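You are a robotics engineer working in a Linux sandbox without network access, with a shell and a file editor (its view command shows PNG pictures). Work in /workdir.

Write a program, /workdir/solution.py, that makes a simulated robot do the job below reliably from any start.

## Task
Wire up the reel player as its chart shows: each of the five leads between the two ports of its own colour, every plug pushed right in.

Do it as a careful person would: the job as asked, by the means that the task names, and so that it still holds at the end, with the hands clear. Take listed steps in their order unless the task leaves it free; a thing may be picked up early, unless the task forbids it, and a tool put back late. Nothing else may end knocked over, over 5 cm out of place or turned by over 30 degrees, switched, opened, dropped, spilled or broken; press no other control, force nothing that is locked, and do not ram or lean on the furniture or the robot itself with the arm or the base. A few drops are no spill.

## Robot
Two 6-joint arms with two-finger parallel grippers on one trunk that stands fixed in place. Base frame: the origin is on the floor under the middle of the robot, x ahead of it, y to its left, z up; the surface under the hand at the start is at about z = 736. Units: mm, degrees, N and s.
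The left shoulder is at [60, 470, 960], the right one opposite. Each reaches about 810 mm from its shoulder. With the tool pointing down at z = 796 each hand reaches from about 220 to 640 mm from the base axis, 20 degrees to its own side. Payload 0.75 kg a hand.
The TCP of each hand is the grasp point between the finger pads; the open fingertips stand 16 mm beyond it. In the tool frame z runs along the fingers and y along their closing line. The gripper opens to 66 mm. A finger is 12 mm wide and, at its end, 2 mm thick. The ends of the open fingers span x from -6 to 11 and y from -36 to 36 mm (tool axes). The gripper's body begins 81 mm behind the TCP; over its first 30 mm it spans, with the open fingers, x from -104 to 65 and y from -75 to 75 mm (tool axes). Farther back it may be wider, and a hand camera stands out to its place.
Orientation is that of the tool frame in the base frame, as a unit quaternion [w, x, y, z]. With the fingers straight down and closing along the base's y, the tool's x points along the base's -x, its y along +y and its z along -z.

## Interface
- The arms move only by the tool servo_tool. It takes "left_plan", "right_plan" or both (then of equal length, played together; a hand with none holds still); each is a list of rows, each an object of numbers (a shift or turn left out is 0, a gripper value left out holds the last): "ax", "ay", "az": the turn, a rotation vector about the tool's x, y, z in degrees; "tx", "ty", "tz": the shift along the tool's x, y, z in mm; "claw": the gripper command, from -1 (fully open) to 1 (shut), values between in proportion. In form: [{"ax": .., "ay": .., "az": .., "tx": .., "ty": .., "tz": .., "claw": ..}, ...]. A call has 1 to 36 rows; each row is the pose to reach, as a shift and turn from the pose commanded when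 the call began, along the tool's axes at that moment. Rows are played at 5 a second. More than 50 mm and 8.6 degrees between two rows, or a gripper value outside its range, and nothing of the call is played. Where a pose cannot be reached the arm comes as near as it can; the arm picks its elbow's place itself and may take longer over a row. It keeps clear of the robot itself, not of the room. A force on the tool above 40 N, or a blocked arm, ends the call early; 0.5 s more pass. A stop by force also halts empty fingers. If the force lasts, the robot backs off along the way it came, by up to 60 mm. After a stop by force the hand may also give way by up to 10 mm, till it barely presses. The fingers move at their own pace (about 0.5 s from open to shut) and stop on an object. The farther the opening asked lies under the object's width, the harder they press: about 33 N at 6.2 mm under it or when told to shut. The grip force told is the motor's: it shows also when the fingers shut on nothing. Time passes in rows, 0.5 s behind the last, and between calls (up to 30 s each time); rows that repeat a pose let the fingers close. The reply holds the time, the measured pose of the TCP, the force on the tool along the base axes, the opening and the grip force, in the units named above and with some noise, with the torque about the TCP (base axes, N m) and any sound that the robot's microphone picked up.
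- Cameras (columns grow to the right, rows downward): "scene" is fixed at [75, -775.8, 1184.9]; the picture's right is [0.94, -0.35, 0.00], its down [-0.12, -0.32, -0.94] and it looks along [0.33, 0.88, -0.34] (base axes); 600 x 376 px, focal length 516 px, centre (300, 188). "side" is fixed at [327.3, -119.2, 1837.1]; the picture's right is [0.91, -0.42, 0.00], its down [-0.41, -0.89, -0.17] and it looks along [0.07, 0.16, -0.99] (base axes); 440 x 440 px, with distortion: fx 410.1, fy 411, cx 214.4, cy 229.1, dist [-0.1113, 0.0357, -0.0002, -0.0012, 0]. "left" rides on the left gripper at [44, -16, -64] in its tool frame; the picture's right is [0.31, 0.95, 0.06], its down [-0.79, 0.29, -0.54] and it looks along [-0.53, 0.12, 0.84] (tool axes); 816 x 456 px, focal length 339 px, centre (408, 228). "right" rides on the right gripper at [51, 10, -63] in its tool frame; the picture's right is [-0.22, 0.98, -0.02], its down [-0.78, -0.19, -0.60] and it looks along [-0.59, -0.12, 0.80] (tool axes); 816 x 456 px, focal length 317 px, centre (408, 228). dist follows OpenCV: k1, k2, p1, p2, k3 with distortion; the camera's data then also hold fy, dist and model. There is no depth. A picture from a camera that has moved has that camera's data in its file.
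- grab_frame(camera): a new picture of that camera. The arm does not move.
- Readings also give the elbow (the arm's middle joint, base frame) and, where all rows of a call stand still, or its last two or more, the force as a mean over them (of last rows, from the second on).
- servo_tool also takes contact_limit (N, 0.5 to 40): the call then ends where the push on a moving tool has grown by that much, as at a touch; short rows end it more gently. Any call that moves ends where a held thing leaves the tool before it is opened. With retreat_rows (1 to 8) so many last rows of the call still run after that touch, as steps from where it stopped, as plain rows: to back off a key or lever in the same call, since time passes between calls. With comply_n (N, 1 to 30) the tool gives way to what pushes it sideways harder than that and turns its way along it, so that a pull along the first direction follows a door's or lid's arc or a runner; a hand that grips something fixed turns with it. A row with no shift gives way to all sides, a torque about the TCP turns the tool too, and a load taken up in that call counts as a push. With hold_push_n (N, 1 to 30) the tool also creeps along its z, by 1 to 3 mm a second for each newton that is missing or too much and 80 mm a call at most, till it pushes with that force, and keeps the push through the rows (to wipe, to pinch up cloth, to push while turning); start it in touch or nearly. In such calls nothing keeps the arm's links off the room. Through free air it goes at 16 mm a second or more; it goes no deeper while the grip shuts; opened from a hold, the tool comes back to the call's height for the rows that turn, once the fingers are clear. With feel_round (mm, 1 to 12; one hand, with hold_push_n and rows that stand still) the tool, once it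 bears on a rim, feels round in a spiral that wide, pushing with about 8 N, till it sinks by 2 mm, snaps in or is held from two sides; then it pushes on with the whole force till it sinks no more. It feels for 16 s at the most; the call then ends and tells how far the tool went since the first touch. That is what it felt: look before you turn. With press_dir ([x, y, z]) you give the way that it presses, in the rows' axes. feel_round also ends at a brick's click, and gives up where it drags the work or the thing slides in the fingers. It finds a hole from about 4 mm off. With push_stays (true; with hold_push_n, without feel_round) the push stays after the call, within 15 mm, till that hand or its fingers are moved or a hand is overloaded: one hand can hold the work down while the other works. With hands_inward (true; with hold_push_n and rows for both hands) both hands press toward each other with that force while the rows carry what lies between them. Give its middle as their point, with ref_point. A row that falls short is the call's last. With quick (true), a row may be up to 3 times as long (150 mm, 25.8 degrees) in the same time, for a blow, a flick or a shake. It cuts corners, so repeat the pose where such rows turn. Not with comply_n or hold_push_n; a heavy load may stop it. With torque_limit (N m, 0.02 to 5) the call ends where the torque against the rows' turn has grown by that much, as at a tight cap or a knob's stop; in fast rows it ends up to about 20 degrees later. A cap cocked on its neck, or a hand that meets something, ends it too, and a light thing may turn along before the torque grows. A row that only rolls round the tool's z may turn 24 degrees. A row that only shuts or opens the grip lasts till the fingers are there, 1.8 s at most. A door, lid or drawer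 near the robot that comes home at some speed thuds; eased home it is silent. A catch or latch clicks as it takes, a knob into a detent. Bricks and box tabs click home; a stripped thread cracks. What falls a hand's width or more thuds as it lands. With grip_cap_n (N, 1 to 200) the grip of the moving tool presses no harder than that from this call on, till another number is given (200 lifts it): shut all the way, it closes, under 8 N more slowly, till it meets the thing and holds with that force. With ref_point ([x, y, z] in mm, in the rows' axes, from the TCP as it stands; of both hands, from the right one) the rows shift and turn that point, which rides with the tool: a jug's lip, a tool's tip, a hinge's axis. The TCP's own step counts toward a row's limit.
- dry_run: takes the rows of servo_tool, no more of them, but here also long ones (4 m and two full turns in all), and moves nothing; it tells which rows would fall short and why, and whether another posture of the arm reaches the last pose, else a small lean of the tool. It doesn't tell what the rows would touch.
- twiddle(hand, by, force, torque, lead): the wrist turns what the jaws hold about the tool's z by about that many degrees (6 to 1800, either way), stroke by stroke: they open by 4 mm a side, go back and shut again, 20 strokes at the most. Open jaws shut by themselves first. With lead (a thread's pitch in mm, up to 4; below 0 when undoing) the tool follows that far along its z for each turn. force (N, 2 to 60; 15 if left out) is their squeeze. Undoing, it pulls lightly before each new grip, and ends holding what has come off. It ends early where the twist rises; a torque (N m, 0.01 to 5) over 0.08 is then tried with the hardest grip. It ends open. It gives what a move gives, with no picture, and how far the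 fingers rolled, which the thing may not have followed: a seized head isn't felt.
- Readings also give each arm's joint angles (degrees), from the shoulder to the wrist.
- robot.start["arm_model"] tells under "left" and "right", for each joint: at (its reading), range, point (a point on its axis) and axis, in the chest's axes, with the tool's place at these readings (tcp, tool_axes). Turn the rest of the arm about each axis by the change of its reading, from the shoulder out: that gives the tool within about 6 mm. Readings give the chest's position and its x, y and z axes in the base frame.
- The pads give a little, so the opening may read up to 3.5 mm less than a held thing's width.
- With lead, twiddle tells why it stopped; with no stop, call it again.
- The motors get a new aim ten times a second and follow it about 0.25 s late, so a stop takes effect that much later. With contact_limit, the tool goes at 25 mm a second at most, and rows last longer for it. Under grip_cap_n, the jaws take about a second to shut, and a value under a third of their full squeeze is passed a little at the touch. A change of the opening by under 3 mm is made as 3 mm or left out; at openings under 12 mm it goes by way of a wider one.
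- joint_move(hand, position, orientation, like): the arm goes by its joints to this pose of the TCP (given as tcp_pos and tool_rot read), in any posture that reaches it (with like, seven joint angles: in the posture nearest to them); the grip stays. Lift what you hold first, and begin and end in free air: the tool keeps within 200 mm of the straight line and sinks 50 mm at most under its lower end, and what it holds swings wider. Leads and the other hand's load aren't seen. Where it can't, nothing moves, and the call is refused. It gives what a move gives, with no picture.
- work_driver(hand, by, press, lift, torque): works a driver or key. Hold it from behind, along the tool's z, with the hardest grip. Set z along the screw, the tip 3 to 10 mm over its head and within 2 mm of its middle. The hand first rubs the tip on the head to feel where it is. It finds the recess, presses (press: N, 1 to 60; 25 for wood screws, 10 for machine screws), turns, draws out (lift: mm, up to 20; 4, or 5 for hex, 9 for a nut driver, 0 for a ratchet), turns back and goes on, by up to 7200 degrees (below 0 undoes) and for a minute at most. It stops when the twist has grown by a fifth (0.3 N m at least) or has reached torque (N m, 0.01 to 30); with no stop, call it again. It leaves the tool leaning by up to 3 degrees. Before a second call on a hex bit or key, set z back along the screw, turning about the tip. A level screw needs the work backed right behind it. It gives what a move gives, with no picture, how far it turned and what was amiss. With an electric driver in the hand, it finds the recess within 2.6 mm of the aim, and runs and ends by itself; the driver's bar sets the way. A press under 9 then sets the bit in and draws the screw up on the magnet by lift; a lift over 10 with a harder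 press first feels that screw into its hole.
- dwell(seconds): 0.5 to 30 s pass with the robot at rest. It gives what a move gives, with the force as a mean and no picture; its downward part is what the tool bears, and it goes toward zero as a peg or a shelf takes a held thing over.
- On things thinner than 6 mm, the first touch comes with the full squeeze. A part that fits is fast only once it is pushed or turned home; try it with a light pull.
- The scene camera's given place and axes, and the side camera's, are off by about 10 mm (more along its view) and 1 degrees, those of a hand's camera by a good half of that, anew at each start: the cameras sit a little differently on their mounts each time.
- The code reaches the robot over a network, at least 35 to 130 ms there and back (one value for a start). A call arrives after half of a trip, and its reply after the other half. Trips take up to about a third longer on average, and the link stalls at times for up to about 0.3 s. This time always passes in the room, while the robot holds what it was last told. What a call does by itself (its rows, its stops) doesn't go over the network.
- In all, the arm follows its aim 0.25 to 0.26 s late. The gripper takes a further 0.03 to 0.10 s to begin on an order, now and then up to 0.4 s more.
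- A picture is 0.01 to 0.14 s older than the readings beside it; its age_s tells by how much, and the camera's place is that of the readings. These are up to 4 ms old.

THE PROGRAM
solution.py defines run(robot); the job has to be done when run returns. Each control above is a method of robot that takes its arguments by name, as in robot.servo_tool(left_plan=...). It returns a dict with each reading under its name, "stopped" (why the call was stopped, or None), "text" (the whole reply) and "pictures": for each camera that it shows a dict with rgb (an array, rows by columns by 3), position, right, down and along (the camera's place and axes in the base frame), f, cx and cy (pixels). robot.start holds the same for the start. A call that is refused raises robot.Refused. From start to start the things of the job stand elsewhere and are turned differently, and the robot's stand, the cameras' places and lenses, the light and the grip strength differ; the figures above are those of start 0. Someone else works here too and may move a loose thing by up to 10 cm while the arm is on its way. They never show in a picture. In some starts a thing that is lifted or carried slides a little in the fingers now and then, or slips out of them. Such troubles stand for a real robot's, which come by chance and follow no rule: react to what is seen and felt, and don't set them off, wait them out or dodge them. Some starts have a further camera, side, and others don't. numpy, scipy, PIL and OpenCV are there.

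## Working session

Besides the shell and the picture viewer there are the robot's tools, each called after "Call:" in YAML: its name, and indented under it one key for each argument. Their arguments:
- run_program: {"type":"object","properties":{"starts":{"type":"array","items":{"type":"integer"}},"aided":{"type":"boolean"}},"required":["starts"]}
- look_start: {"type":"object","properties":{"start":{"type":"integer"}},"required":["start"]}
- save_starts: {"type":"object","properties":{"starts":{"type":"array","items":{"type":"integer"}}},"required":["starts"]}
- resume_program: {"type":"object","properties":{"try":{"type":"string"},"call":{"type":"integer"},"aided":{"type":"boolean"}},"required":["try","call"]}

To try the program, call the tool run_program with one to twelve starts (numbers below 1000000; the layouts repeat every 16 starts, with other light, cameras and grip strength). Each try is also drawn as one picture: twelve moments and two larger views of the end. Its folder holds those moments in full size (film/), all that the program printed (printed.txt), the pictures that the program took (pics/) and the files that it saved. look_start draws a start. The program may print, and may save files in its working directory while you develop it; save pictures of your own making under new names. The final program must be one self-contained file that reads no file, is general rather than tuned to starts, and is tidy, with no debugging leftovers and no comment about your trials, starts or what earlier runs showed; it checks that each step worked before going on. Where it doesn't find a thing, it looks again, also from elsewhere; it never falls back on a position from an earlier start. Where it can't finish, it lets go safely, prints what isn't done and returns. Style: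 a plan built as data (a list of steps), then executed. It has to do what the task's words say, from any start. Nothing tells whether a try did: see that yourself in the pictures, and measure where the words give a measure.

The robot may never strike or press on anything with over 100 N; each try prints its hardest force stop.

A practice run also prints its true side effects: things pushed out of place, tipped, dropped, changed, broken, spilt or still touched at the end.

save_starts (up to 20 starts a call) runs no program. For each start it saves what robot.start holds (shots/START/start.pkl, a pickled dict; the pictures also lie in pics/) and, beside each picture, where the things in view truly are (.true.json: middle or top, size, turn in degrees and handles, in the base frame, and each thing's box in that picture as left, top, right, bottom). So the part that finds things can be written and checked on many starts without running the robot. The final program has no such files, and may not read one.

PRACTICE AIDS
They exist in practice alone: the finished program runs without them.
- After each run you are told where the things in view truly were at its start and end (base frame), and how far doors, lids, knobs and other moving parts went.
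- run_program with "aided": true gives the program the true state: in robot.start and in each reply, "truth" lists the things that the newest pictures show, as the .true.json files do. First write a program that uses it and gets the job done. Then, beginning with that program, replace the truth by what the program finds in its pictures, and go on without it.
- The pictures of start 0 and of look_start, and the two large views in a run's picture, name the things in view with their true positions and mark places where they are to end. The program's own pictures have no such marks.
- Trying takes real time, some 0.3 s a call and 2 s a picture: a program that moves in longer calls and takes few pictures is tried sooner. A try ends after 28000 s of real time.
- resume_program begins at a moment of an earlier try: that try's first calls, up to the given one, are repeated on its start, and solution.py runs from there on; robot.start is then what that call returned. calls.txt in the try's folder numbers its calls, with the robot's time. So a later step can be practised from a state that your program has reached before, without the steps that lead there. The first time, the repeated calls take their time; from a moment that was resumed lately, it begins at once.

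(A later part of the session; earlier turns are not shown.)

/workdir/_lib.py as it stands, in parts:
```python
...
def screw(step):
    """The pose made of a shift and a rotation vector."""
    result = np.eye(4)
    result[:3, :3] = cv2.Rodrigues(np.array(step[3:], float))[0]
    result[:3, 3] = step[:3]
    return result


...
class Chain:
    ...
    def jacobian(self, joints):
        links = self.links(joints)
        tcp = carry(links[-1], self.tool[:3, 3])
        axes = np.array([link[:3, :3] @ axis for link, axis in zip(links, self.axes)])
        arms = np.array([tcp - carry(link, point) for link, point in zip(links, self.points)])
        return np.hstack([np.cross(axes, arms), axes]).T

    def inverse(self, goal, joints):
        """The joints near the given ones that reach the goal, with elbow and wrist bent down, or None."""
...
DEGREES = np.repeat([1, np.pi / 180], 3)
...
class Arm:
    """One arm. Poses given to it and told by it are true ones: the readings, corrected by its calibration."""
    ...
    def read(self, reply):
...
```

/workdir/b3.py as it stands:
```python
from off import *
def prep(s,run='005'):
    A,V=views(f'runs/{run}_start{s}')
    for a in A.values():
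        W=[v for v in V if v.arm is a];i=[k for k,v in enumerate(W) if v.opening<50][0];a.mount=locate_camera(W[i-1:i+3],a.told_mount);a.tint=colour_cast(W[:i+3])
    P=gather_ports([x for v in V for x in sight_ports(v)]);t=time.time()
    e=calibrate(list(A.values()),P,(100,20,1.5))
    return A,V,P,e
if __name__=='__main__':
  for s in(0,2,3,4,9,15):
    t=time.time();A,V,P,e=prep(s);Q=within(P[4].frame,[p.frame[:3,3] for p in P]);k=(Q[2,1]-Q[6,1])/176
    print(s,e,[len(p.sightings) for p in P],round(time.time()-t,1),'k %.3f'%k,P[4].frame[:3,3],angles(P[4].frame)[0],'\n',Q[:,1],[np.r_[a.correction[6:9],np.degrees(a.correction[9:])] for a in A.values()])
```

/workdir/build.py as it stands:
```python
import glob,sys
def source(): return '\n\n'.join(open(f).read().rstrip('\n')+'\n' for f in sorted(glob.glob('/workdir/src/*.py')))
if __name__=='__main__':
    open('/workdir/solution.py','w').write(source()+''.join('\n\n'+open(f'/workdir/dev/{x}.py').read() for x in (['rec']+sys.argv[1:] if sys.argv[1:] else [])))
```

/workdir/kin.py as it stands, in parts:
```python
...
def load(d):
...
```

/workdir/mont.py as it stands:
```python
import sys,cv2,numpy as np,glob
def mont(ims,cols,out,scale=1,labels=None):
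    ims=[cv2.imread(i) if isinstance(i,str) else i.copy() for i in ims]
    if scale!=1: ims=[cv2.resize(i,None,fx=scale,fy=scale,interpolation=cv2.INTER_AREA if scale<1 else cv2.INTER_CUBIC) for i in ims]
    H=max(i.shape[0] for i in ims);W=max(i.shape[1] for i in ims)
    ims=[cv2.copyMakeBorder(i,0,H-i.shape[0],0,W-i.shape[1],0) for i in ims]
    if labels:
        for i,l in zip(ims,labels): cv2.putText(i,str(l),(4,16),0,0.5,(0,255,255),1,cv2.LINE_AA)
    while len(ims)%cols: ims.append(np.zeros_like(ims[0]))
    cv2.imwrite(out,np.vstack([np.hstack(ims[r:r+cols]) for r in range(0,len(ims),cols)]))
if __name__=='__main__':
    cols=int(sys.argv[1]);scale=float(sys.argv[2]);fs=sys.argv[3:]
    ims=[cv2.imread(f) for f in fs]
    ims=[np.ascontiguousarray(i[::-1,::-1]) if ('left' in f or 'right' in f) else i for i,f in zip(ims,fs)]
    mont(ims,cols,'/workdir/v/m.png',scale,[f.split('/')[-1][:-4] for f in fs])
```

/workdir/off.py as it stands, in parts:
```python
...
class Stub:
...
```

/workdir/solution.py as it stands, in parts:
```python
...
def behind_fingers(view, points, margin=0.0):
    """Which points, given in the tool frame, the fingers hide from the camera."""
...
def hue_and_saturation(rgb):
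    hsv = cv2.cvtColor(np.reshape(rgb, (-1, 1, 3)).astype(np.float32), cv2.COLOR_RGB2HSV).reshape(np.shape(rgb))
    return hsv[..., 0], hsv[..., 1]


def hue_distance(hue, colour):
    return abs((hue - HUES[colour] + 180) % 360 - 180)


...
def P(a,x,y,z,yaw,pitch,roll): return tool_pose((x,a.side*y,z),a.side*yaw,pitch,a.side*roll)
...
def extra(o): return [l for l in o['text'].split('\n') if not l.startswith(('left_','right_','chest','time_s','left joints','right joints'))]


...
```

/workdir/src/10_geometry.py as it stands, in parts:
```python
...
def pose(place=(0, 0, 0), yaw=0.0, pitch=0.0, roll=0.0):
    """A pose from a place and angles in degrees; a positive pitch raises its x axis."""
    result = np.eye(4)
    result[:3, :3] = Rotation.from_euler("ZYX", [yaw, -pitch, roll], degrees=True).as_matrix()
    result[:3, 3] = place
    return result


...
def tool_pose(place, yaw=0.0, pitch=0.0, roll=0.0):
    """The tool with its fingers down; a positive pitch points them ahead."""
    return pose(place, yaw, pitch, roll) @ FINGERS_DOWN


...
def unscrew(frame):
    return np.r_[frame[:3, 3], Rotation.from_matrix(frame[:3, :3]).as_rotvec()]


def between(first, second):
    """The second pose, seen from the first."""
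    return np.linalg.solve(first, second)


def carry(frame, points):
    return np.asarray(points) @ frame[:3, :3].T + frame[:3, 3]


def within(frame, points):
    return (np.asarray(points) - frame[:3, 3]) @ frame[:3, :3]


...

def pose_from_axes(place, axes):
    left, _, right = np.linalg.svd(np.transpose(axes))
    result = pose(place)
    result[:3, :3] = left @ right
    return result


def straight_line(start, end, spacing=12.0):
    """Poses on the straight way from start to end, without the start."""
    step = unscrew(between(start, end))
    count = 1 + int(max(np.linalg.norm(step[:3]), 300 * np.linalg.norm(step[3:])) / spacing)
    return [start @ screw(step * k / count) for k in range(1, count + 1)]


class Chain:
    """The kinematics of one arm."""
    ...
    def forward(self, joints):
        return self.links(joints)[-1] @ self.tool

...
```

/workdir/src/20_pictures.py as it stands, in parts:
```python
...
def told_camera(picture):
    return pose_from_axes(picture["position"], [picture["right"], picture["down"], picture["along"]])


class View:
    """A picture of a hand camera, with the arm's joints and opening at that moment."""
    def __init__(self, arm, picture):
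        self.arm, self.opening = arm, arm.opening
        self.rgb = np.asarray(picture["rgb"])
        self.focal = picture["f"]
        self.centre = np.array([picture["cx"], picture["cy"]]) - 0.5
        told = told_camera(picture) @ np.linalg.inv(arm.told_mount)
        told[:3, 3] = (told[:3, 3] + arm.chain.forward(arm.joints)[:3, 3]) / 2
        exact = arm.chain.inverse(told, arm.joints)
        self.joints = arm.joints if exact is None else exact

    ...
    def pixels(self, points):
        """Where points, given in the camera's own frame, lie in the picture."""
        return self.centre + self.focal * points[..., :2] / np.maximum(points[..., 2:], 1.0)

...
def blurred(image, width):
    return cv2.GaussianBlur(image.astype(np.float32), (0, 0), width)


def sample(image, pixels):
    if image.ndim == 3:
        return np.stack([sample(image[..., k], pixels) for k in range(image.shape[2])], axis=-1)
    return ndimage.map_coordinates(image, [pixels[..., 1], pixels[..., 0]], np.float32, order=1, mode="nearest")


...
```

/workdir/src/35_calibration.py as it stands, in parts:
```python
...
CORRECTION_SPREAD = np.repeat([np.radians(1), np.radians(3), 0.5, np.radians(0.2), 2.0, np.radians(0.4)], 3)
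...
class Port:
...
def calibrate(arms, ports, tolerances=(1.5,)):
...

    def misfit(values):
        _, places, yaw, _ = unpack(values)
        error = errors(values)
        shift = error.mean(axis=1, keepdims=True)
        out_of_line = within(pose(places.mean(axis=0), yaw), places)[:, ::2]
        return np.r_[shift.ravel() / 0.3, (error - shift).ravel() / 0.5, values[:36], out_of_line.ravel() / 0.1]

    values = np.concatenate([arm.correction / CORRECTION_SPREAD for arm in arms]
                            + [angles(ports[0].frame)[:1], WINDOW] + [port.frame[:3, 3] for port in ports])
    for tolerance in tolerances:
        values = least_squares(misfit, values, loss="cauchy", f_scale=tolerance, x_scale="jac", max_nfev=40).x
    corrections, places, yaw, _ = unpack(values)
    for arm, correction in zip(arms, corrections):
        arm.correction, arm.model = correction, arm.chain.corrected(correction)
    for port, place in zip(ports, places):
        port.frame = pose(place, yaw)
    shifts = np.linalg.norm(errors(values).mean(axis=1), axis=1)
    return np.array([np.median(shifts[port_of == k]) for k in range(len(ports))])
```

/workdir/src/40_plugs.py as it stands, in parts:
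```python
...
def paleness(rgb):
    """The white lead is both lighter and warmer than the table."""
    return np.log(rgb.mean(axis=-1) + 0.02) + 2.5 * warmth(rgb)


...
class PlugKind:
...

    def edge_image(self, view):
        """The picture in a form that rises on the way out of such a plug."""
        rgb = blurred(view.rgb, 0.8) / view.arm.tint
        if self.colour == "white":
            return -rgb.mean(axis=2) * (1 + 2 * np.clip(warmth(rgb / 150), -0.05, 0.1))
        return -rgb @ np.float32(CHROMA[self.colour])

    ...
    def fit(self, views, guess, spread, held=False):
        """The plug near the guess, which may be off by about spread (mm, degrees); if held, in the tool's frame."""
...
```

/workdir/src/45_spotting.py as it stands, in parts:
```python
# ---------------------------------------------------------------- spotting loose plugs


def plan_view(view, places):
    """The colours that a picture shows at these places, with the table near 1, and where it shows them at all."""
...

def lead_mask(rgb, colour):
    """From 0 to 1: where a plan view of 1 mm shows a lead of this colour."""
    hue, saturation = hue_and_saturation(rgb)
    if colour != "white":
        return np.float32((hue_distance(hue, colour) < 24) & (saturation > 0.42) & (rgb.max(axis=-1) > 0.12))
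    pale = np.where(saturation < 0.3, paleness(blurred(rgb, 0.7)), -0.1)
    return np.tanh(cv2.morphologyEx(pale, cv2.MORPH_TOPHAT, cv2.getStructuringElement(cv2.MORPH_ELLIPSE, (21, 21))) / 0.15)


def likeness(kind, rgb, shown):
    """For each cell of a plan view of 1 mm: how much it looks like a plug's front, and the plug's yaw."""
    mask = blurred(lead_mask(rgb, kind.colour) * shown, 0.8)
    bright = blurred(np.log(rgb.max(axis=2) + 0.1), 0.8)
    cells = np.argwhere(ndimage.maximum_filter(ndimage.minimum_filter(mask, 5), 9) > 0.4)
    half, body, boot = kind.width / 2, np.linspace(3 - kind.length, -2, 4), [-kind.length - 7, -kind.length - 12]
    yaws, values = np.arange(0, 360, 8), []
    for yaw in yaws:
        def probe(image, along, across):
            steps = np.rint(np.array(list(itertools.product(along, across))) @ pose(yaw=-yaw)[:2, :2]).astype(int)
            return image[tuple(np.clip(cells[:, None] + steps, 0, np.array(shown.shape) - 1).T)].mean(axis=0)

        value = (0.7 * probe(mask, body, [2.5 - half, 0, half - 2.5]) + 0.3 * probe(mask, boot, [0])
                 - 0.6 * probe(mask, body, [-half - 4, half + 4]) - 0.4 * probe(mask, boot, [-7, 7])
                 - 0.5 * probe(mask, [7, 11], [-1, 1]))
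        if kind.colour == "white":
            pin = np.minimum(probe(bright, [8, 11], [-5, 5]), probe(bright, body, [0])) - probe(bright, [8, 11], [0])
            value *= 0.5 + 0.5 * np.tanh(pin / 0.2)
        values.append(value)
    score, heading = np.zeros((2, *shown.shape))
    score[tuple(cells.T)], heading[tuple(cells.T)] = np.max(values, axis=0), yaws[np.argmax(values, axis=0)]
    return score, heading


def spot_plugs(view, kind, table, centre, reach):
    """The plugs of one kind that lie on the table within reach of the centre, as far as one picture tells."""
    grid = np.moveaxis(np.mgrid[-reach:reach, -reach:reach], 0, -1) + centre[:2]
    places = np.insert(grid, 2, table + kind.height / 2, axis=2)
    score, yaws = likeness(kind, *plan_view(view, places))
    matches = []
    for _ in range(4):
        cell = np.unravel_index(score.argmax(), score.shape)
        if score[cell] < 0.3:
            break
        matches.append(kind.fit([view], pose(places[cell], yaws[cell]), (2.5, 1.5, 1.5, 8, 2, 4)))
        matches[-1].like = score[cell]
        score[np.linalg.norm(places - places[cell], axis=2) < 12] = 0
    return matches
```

View /workdir/v/m.png

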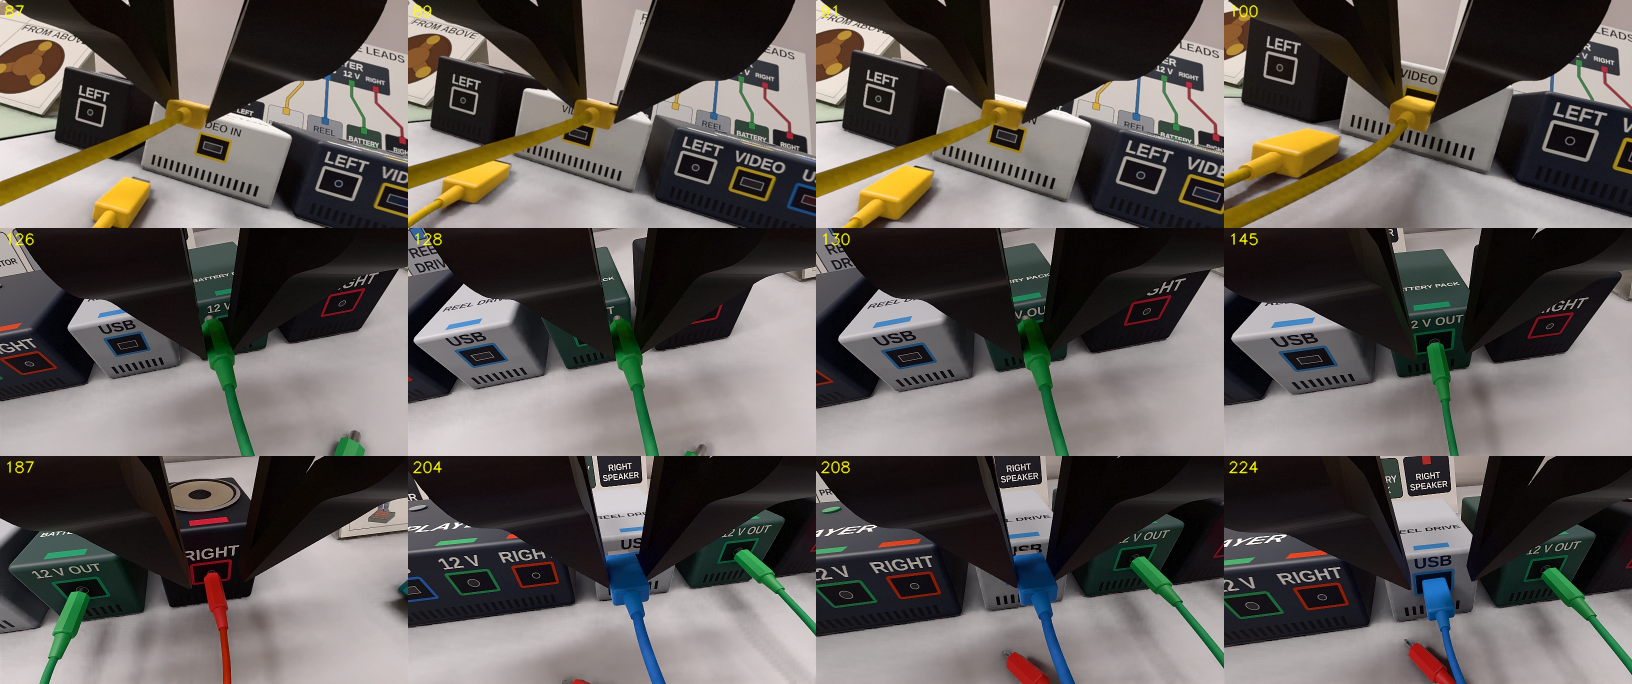

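```bash
cd /workdir
cat > c11.py <<'EOF'
from off import *
def track(d):
    L=load(d);r=Stub(L[0][2]);A={h:Arm(r,h) for h in('left','right')};D={h:[] for h in A};n=0
    for name,kw,o in L[1:]:
        n+=name!='note'
        if name!='servo_tool': continue
        h='left' if 'left_plan' in kw else 'right';a=A[h];w=kw[h+'_plan'][-1];a.aim=a.aim@screw(np.array([w[k] for k in('tx','ty','tz','ax','ay','az')])*DEGREES);a.read(o)
        if 'heard' in o['text']: print(n,{k:v for k,v in o.items() if not k.startswith(('left','right','chest','text','truth'))})
        if o['stopped']: a.aim=a.tool
        q=a.chain.inverse(a.aim,a.joints);J=a.chain.jacobian(a.joints);tau=J.T@np.r_[a.force/1000,o[h+'_wrist_torque']]
        D[h].append(np.r_[np.degrees(q-a.joints),-tau,J[2]/1000,n])
    return D
if __name__=='__main__':
  for h,X in track('runs/009_start1').items():
    X=np.array(X);X=X[X[:,-1]<218]
    for j in range(6):
        M=np.c_[X[:,6+j],X[:,12+j],np.ones(len(X))];c=np.linalg.lstsq(M,X[:,j],rcond=None)[0];c1=X[:,6+j]@X[:,j]/(X[:,6+j]@X[:,6+j]);print(h,j,'deg/Nm',c,'res %.2f'%np.std(M@c-X[:,j]),'plain %.3f res %.2f'%(c1,np.sqrt(np.mean((X[:,j]-c1*X[:,6+j])**2))),'tau',np.percentile(X[:,6+j],[0,15,85,100]))
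EOF
OPENBLAS_NUM_THREADS=1 python3 c11.py
```

```text
216 {'stopped': None, 'time_s': 264.8, 'heard': 'snap', 'pictures': {}}
left 0 deg/Nm [ 0.18  0.   -0.14] res 0.44 plain 0.202 res 0.46 tau [-1.47 -0.59  0.61  1.41]
left 1 deg/Nm [ 0.31 -1.81 -0.68] res 0.35 plain 0.311 res 0.38 tau [-3.71 -1.76  1.74  2.32]
left 2 deg/Nm [0.18 2.79 0.94] res 0.28 plain 0.146 res 0.38 tau [-7.8  -3.16  1.72  3.25]
left 3 deg/Nm [ 0.53  5.4  -0.05] res 0.43 plain 0.774 res 0.51 tau [-2.07 -0.54  0.18  0.38]
left 4 deg/Nm [ 0.04  3.13 -0.02] res 0.24 plain -0.011 res 0.40 tau [-2.19 -1.55  1.31  2.17]
left 5 deg/Nm [   -0.94 15933.29     0.17] res 0.50 plain -0.927 res 0.53 tau [-0.12 -0.07  0.06  0.1 ]
right 0 deg/Nm [ 0.18  0.   -0.05] res 0.22 plain 0.186 res 0.22 tau [-1.51 -0.46  0.38  1.65]
right 1 deg/Nm [ 0.31 -1.86 -0.83] res 0.54 plain 0.294 res 0.56 tau [-3.48 -1.01  1.01  2.63]
right 2 deg/Nm [ 0.13 -0.38 -0.02] res 0.26 plain 0.119 res 0.27 tau [-8.8  -3.86  2.51  3.66]
right 3 deg/Nm [ 0.11 -8.42 -0.71] res 0.45 plain 0.469 res 0.78 tau [-0.7  -0.22  0.15  0.39]
right 4 deg/Nm [ 0.13  2.24 -0.02] res 0.37 plain 0.154 res 0.39 tau [-6.23 -2.31  1.61  2.55]
right 5 deg/Nm [   0.08 1797.78    0.33] res 0.50 plain -0.212 res 0.58 tau [-0.14 -0.07  0.06  0.11]
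```

```bash
cd /workdir && cat > c12.py <<'EOF'
from c11 import *
D=track('runs/009_start1')
for h,a,b in(('left',94,99),('right',133,139),('right',174,181),('right',211,217)):
    X=np.array(D[h]);X=X[(X[:,-1]>=a)&(X[:,-1]<=b)];print(h);print(X[:,:12])
X=np.array(D['right']);print(np.array([X[i:i+12,:6].mean(0) for i in range(0,len(X),12)]))
EOF
OPENBLAS_NUM_THREADS=1 python3 c12.py
```

```text
216 {'stopped': None, 'time_s': 264.8, 'heard': 'snap', 'pictures': {}}
left
[[-0.1   0.61 -0.4   0.18  0.52 -0.44  0.91  0.89 -1.52 -0.62 -0.94 -0.09]
 [-0.3   0.55 -0.01 -0.82  0.37  0.51  0.89  0.99 -2.08 -0.59 -0.96  0.05]
 [-0.64  0.71 -0.34 -1.15  0.28  0.35 -0.35  2.12 -3.23 -0.85 -1.3   0.03]
 [-1.11  0.82 -0.75 -1.46  0.07  0.27 -0.58  2.07 -5.52 -1.41 -1.52  0.08]
 [-1.55  0.76 -1.04 -1.94  0.    0.22 -0.43  2.32 -6.01 -1.79 -1.43 -0.12]
 [-1.91  0.67 -1.48 -1.82 -0.08 -0.05 -0.65  0.91 -7.8  -2.07 -1.32  0.01]]
right
[[-0.14  0.1   0.22 -0.53 -0.61  0.49 -0.24 -1.07 -3.83 -0.1  -2.17  0.03]
 [-0.21  0.23 -0.1  -0.59 -0.36  0.14 -0.09 -0.45 -3.26 -0.21 -2.16 -0.07]
 [-0.25  0.4  -0.38 -0.48 -0.15  0.02  0.01 -1.03 -3.97 -0.11 -2.31  0.  ]
 [-0.35  0.5  -0.6  -0.46 -0.47  0.01 -0.17 -0.59 -4.39 -0.09 -2.79  0.03]
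 [-0.47  0.57 -0.68 -0.51 -0.83 -0.3  -0.21  0.9  -5.06 -0.09 -3.76  0.  ]
 [-0.59  0.36 -0.68 -0.66 -1.36 -0.56 -0.61  0.4  -6.5  -0.36 -4.67 -0.09]
 [-0.71  0.51 -1.13 -0.73 -1.67 -0.76 -0.82 -0.28 -8.1  -0.45 -5.72 -0.08]]
right
[[-0.03  0.43 -0.64 -1.08  0.27  0.78  0.45 -0.58 -3.29 -0.09 -1.78 -0.09]
 [-0.14  0.39 -0.63 -1.03  0.29  0.63  0.31 -0.81 -3.26 -0.04 -1.72 -0.05]
 [-0.14  0.33 -0.68 -0.96  0.13  0.46 -0.23 -0.57 -3.86 -0.16 -2.19 -0.05]
 [-0.18  0.27 -0.51 -0.89 -0.24  0.26 -0.18 -0.59 -4.31 -0.1  -2.52 -0.01]
 [-0.29  0.36 -0.62 -0.77 -0.74  0.07 -0.41  0.39 -5.4  -0.13 -3.52  0.02]
 [-0.37  0.34 -0.92 -0.75 -0.8  -0.05 -0.14  0.34 -6.01 -0.12 -3.96 -0.04]
 [-0.43  0.46 -1.22 -0.9  -1.3  -0.01 -0.54  0.13 -8.15 -0.22 -5.43 -0.02]
 [-0.53  0.61 -1.62 -0.83 -1.69 -0.16 -0.53  0.89 -8.8  -0.19 -6.23  0.03]]
right
[[-0.04  0.54 -0.48 -0.51  0.07 -0.02  0.64 -1.08 -3.64 -0.05 -2.14  0.05]
 [-0.09  0.35 -0.23 -0.55 -0.18 -0.01  0.15 -0.73 -3.34 -0.19 -2.01  0.01]
 [-0.26  0.39 -0.24 -0.52 -0.42 -0.17 -0.31 -0.22 -3.49 -0.24 -2.31  0.05]
 [-0.38  0.37 -0.02 -0.62 -1.25 -0.48 -0.47  0.65 -4.24 -0.52 -3.33 -0.14]
 [-0.6   0.68 -0.61 -0.29 -1.18 -0.83  0.04  0.5  -5.79 -0.34 -4.38 -0.05]
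 [-0.56  0.55 -0.42 -0.36 -1.38 -0.5   0.03  1.36 -5.43 -0.33 -4.56 -0.04]
 [-0.73  0.75 -0.76 -0.32 -1.74 -0.44 -0.67  1.21 -6.93 -0.52 -5.62 -0.01]]
[[ 0.01 -0.08  0.09 -0.31  0.02  0.16]
 [ 0.1   0.2  -0.02 -0.87 -0.16  0.67]
 [-0.12 -0.04 -0.05 -1.17 -0.12  0.85]
 [-0.15 -0.07 -0.23 -0.56 -0.39  0.01]
 [ 0.03  0.12 -0.01 -0.28 -0.1   0.17]
 [-0.11 -0.05 -0.28 -0.84  0.    0.4 ]
 [ 0.03 -0.   -0.21 -0.58 -0.41  0.33]
 [-0.03 -0.07  0.02 -0.26 -0.22  0.07]
 [-0.23  0.07 -0.33 -0.19 -0.34 -0.24]]
```

```bash
cd /workdir && python3 - <<'EOF'
p='src/10_geometry.py';s=open(p).read()
s=s.replace('''def pose_from_axes''','''def softened(errors, tolerance):
    """Errors in a form whose squares grow only slowly beyond the tolerance, so that outliers don't rule a fit."""
    return np.sign(errors) * tolerance * np.sqrt(np.log1p((errors / tolerance) ** 2))


def pose_from_axes''')
open(p,'w').write(s)
p='src/20_pictures.py';s=open(p).read()
s=s.replace('''        told = told_camera(picture) @ np.linalg.inv(arm.told_mount)
        told[:3, 3] = (told[:3, 3] + arm.chain.forward(arm.joints)[:3, 3]) / 2
        exact = arm.chain.inverse(told, arm.joints)
''','''        exact = arm.chain.inverse(told_camera(picture) @ np.linalg.inv(arm.told_mount), arm.joints)
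''')
open(p,'w').write(s)
p='src/35_calibration.py';s=open(p).read()
s=s.replace("def misfit(values):","def misfit(values, tolerance):")
s=s.replace("        return np.r_[shift.ravel() / 0.3, (error - shift).ravel() / 0.5, values[:36], out_of_line.ravel() / 0.1]","        measured = np.r_[shift.ravel() / 0.3, (error - shift).ravel() / 0.5, out_of_line.ravel() / 0.1]\n        return np.r_[softened(measured, tolerance), values[:36]]")
s=s.replace('loss="cauchy", f_scale=tolerance, x_scale="jac", max_nfev=40','args=[tolerance], x_scale="jac", ftol=1e-5, max_nfev=40')
open(p,'w').write(s)
p='src/45_spotting.py';s=open(p).read()
a=s.index("def spot_plugs")
s=s[:a]+'''def filled(view, kind, frame):
    """The share of a plug's body that has the lead's colour in the picture."""
    points = carry(frame, list(itertools.product(np.linspace(2 - kind.length, -2, 12), (-3, 0, 3), [1])))
    rgb = sample(view.rgb, view.pixels(within(view.camera, points))) / view.arm.tint
    seen = ~behind_fingers(view, within(view.tool, points))
    return np.sum(seen & has_colour(rgb / 150, kind.colour)) / max(seen.sum(), 1)


def distinct(matches):
    """The best of each heap of matches that lie on the same plug, the best first."""
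    kept = []
    for match in sorted(matches, key=lambda match: -match.support * (2 + match.visible)):
        if all(np.linalg.norm(carry(match.frame, BODY) - carry(other.frame, BODY)) > 20 for other in kept):
            kept.append(match)
    return kept


def spot_plugs(view, kind, table, centre, reach):
    """The plugs of one kind that lie on the table within reach of the centre, as far as one picture tells."""
    grid = np.moveaxis(np.mgrid[-reach:reach, -reach:reach], 0, -1) + centre[:2]
    places = np.insert(grid, 2, table + kind.height / 2, axis=2)
    score, yaws = likeness(kind, *plan_view(view, places))
    matches = []
    for _ in range(10 if kind.colour == "white" else 6):
        cell = np.unravel_index(score.argmax(), score.shape)
        if score[cell] < 0.35:
            break
        match = kind.fit([view], pose(places[cell], yaws[cell]), (2.5, 1.5, 1.5, 8, 2, 4))
        if kind.believes(match) and filled(view, kind, match.frame) > 0.6:
            matches.append(match)
        score[np.linalg.norm(places - places[cell], axis=2) < 10] = 0
    return distinct(matches)
'''
a=s.index("def lead_mask");b=s.index("def likeness")
s=s[:a]+'''def has_colour(rgb, colour):
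    hue, saturation = hue_and_saturation(rgb)
    if colour == "white":
        return (saturation < 0.3) & (rgb.max(axis=-1) > 0.3)
    return (hue_distance(hue, colour) < 24) & (saturation > 0.42) & (rgb.max(axis=-1) > 0.12)


def lead_mask(rgb, colour):
    """From 0 to 1: where a plan view of 1 mm shows a lead of this colour."""
    if colour != "white":
        return np.float32(has_colour(rgb, colour))
    pale = np.where(hue_and_saturation(rgb)[1] < 0.3, paleness(blurred(rgb, 0.7)), -0.1)
    disc = cv2.getStructuringElement(cv2.MORPH_ELLIPSE, (21, 21))
    return np.tanh(cv2.morphologyEx(pale, cv2.MORPH_TOPHAT, disc) / 0.15) * has_colour(rgb, colour)


'''+s[b:]
s=s.replace("loose plugs\n","loose plugs\n\nBODY = np.array([-18.0, 0, 0])  # the middle of a plug's body and boot\n",1)
open(p,'w').write(s)
p='src/40_plugs.py';s=open(p).read()
s=s.replace('''    def edge_image''','''    def believes(self, match):
        return match.visible > 0.4 and match.support > (0.64 if self.colour == "white" else 0.7)

    def edge_image''')
open(p,'w').write(s)
EOF
cat > src/50_arm.py <<'EOF'
# ---------------------------------------------------------------- arms

FULL_OPENING = 66.0
SAG = np.radians([0, -0.35, 0, 0, 0, 0])  # by how much a joint's aim has to lead it against the arm's weight,
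STICK = np.radians([0.17, 0.7, 0.4, 0.25, 0.3, 0.25])  # against its friction,
GIVE = np.radians([0.5, 0.25, 0.2, 0.5, 0.4, 0.5]) / 1000  # and for each N mm of further load


class Setback(Exception):
    """A step did not work out."""


class Arm:
    """One arm. Poses given to it and told by it are true ones: the readings, corrected by its calibration."""

    def __init__(self, robot, name):
        self.robot, self.name = robot, name
        self.side = 1 if name == "left" else -1
        self.model = self.chain = Chain(robot.start["arm_model"][name], np.array(robot.start["chest position"]))
        self.correction = np.zeros(len(CORRECTION_SPREAD))
        self.mount = self.told_mount = between(self.chain.tool, told_camera(robot.start["pictures"][name]))
        self.tint = np.ones(3, np.float32)
        self.read(robot.start)
        self.start_afresh()

    def read(self, reply):
        w, x, y, z = reply[self.name + "_tool_rot"]
        told = pose_from_axes(reply[self.name + "_tcp_pos"], Rotation.from_quat([x, y, z, w]).as_matrix().T)
        rounded = np.radians(reply[self.name + "_joint angles"])[self.chain.moving]
        exact = self.chain.inverse(told, rounded)
        self.joints = rounded if exact is None else exact
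        self.opening = reply[self.name + "_width"]
        self.force = np.array(reply[self.name + "_ft_force"])
        self.heard = reply.get("heard") or ""
        self.reply = reply #DBG

    def start_afresh(self):
        self.aim, self.goal, self.heading = self.chain.forward(self.joints), self.joints, np.zeros(6)

    @property
    def tool(self):
        return self.model.forward(self.joints)

    def mirrored(self, x, y, z, yaw=0, pitch=0, roll=0):
        """A pose that is given for the left arm, for this one."""
        return tool_pose((x, self.side * y, z), self.side * yaw, pitch, self.side * roll)

    def look(self):
        self.read(self.robot.dwell(seconds=0.5))
        return View(self, self.robot.grab_frame(camera=self.name)["pictures"][self.name])

    def play(self, aims, opening=None):
        for first in range(0, len(aims), 36):
            rows = []
            for aim in aims[first:first + 36]:
                step = unscrew(between(self.aim, aim)) / DEGREES
                rows.append(dict(zip(("tx", "ty", "tz", "ax", "ay", "az"), step.round(4).tolist())))
                if opening is not None:
                    rows[-1]["claw"] = float(1 - 2 * opening / FULL_OPENING)
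            try:
                reply = self.robot.servo_tool(**{self.name + "_plan": rows})
            except self.robot.Refused as refusal:
                raise Setback(f"a move was refused: {refusal}") from refusal
            self.aim = aim
            self.read(reply)
            if reply["stopped"] or "out of reach" in reply["text"]:
                self.start_afresh()
                raise Setback(reply["stopped"] or "a pose was out of reach")

    def set_fingers(self, opening):
        self.play([self.aim] * 4, opening)

    def follow(self, path, opening=None, force=None):
        """Leads the soft joints along a path. In touch, force is the push to end with; in free air it is None."""
        aims, last = [self.aim], self.joints if force is None else self.goal
        for joints in path:
            self.heading = np.clip(self.heading + (joints - last) / np.radians(0.06), -1, 1)
            self.goal = last = joints
            load = 0 if force is None else force @ self.model.jacobian(joints)[:3]
            aims += straight_line(aims[-1], self.chain.forward(joints + SAG + STICK * self.heading + GIVE * load), 40)
        self.play(aims[1:], opening)
        if force is None:
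            self.aim = self.aim @ screw(0.4 * unscrew(between(self.chain.forward(self.goal), self.chain.forward(self.joints))))

    def reach(self, goal, joints):
        joints = self.model.inverse(goal, joints)
        if joints is None:
            raise Setback("a pose is out of reach")
        return joints

    def ease(self, goal):
        """By how many degrees the arm keeps from a stretched elbow and from a straight or rolled-over wrist."""
        joints = self.model.inverse(goal, self.chain.zero)
        if joints is None:
            return -np.inf
        elbow, roll, wrist = np.degrees(joints[2:5])
        return min(elbow - 28, (100 - abs(roll)) / 2, wrist - 10)

    def swing(self, goal, opening=None):
        """Goes to the goal through free air, with all joints turning evenly."""
        end = self.reach(goal, self.chain.zero)
        count = 2 + int(abs(end - self.goal).max() / np.radians(4))
        parts = (1 - np.cos(np.linspace(0, np.pi, count + 1)[1:, None])) / 2
        self.follow(self.goal + parts * (end - self.goal), opening)

    def move(self, goal, opening=None, pace=15.0, force=None):
        """Goes straight to the goal, by pace millimetres a row."""
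        path = [self.goal]
        for frame in straight_line(self.model.forward(self.goal), goal, pace):
            path.append(self.reach(frame, path[-1]))
        self.follow(path[1:], opening, force)
EOF
cat > build.py <<'EOF'
"""build.py -> clean solution.py; build.py dev [extra...] -> with #DBG lines and logging"""
import glob,sys,re
def source(debug=True):
    s='\n\n'.join(open(f).read().rstrip('\n')+'\n' for f in sorted(glob.glob('/workdir/src/*.py')))
    return s if debug else ''.join(l for l in s.splitlines(True) if '#DBG' not in l)
if __name__=='__main__':
    a=sys.argv[1:]
    open('/workdir/solution.py','w').write(source(bool(a))+''.join('\n\n'+open(f'/workdir/dev/{x}.py').read() for x in (['rec']+[x for x in a if x!='dev'] if a else [])))
EOF
cat > c13.py <<'EOF'
from b3 import *
for run in('006','009'):
    t=time.time();A,V,P,e=prep(1,run);print(e,P[4].frame[:3,3],[a.correction[12:]/DEGREES for a in A.values()],time.time()-t)
a=A['left']
def grip(p): return tool_pose((-13,0,-1),0,p)@pose((-3.6,0,-16))
for nm,x,z,yaw in(('port',520,776,0),('plug',400,743,0),('plug',480,743,0),('plug',420,743,40),('plug',420,743,-40),('plug',450,743,90),('plug',450,743,-90)):
    print(nm,x,yaw,' | '.join(f'{y}:'+''.join('.' if (e:=a.ease(pose((x,y,z),yaw)@grip(p)))<0 else str(min(9,int(e/3))) for p in range(0,56,5)) for y in(420,320,220,120,40,-40,-100)))
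EOF
OPENBLAS_NUM_THREADS=1 python3 c13.py
```

```text
[0.35 0.34 0.29 0.23 0.34 0.3  0.35 0.21 0.23 0.18] [519.66  48.36 777.25] [array([-0.03,  1.08,  2.9 ,  0.02,  0.63,  0.02]), array([ 0.04, -1.08, -2.89,  0.06, -0.4 , -0.04])] 3.843083143234253
[0.36 0.3  0.3  0.28 0.13 0.2  0.3  0.32 0.26 0.27] [519.74  47.79 776.75] [array([-0.04,  1.11,  2.75, -0.09,  0.57,  0.02]), array([ 0.05, -1.11, -2.73, -0.1 , -0.18, -0.05])] 3.952853202819824
port 520 0 420:999741...... | 320:99986422.... | 220:9999875530.. | 120:799999986420 | 40:..0479998653 | -40:.........245 | -100:............
plug 400 0 420:8530........ | 320:974211...... | 220:99765441.... | 120:999988754210 | 40:999999976532 | -40:..3578998754 | -100:............
plug 480 0 420:98631....... | 320:9975311..... | 220:999865430... | 120:999999864210 | 40:147999987542 | -40:.......35665 | -100:............
plug 420 40 420:876555421100 | 320:998888765443 | 220:999999987665 | 120:999999999877 | 40:998887654... | -40:............ | -100:............
plug 420 -40 420:8643220..... | 320:975200...... | 220:99641....... | 120:999741...... | 40:99997520.... | -40:..58996421.. | -100:.....587532.
plug 450 90 420:999999999998 | 320:999999999999 | 220:9999999997.. | 120:99975....... | 40:3........... | -40:............ | -100:............
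plug 450 -90 420:999999999887 | 320:999999987665 | 220:999999976543 | 120:999999976432 | 40:699999997532 | -40:...258998653 | -100:.......36764
```

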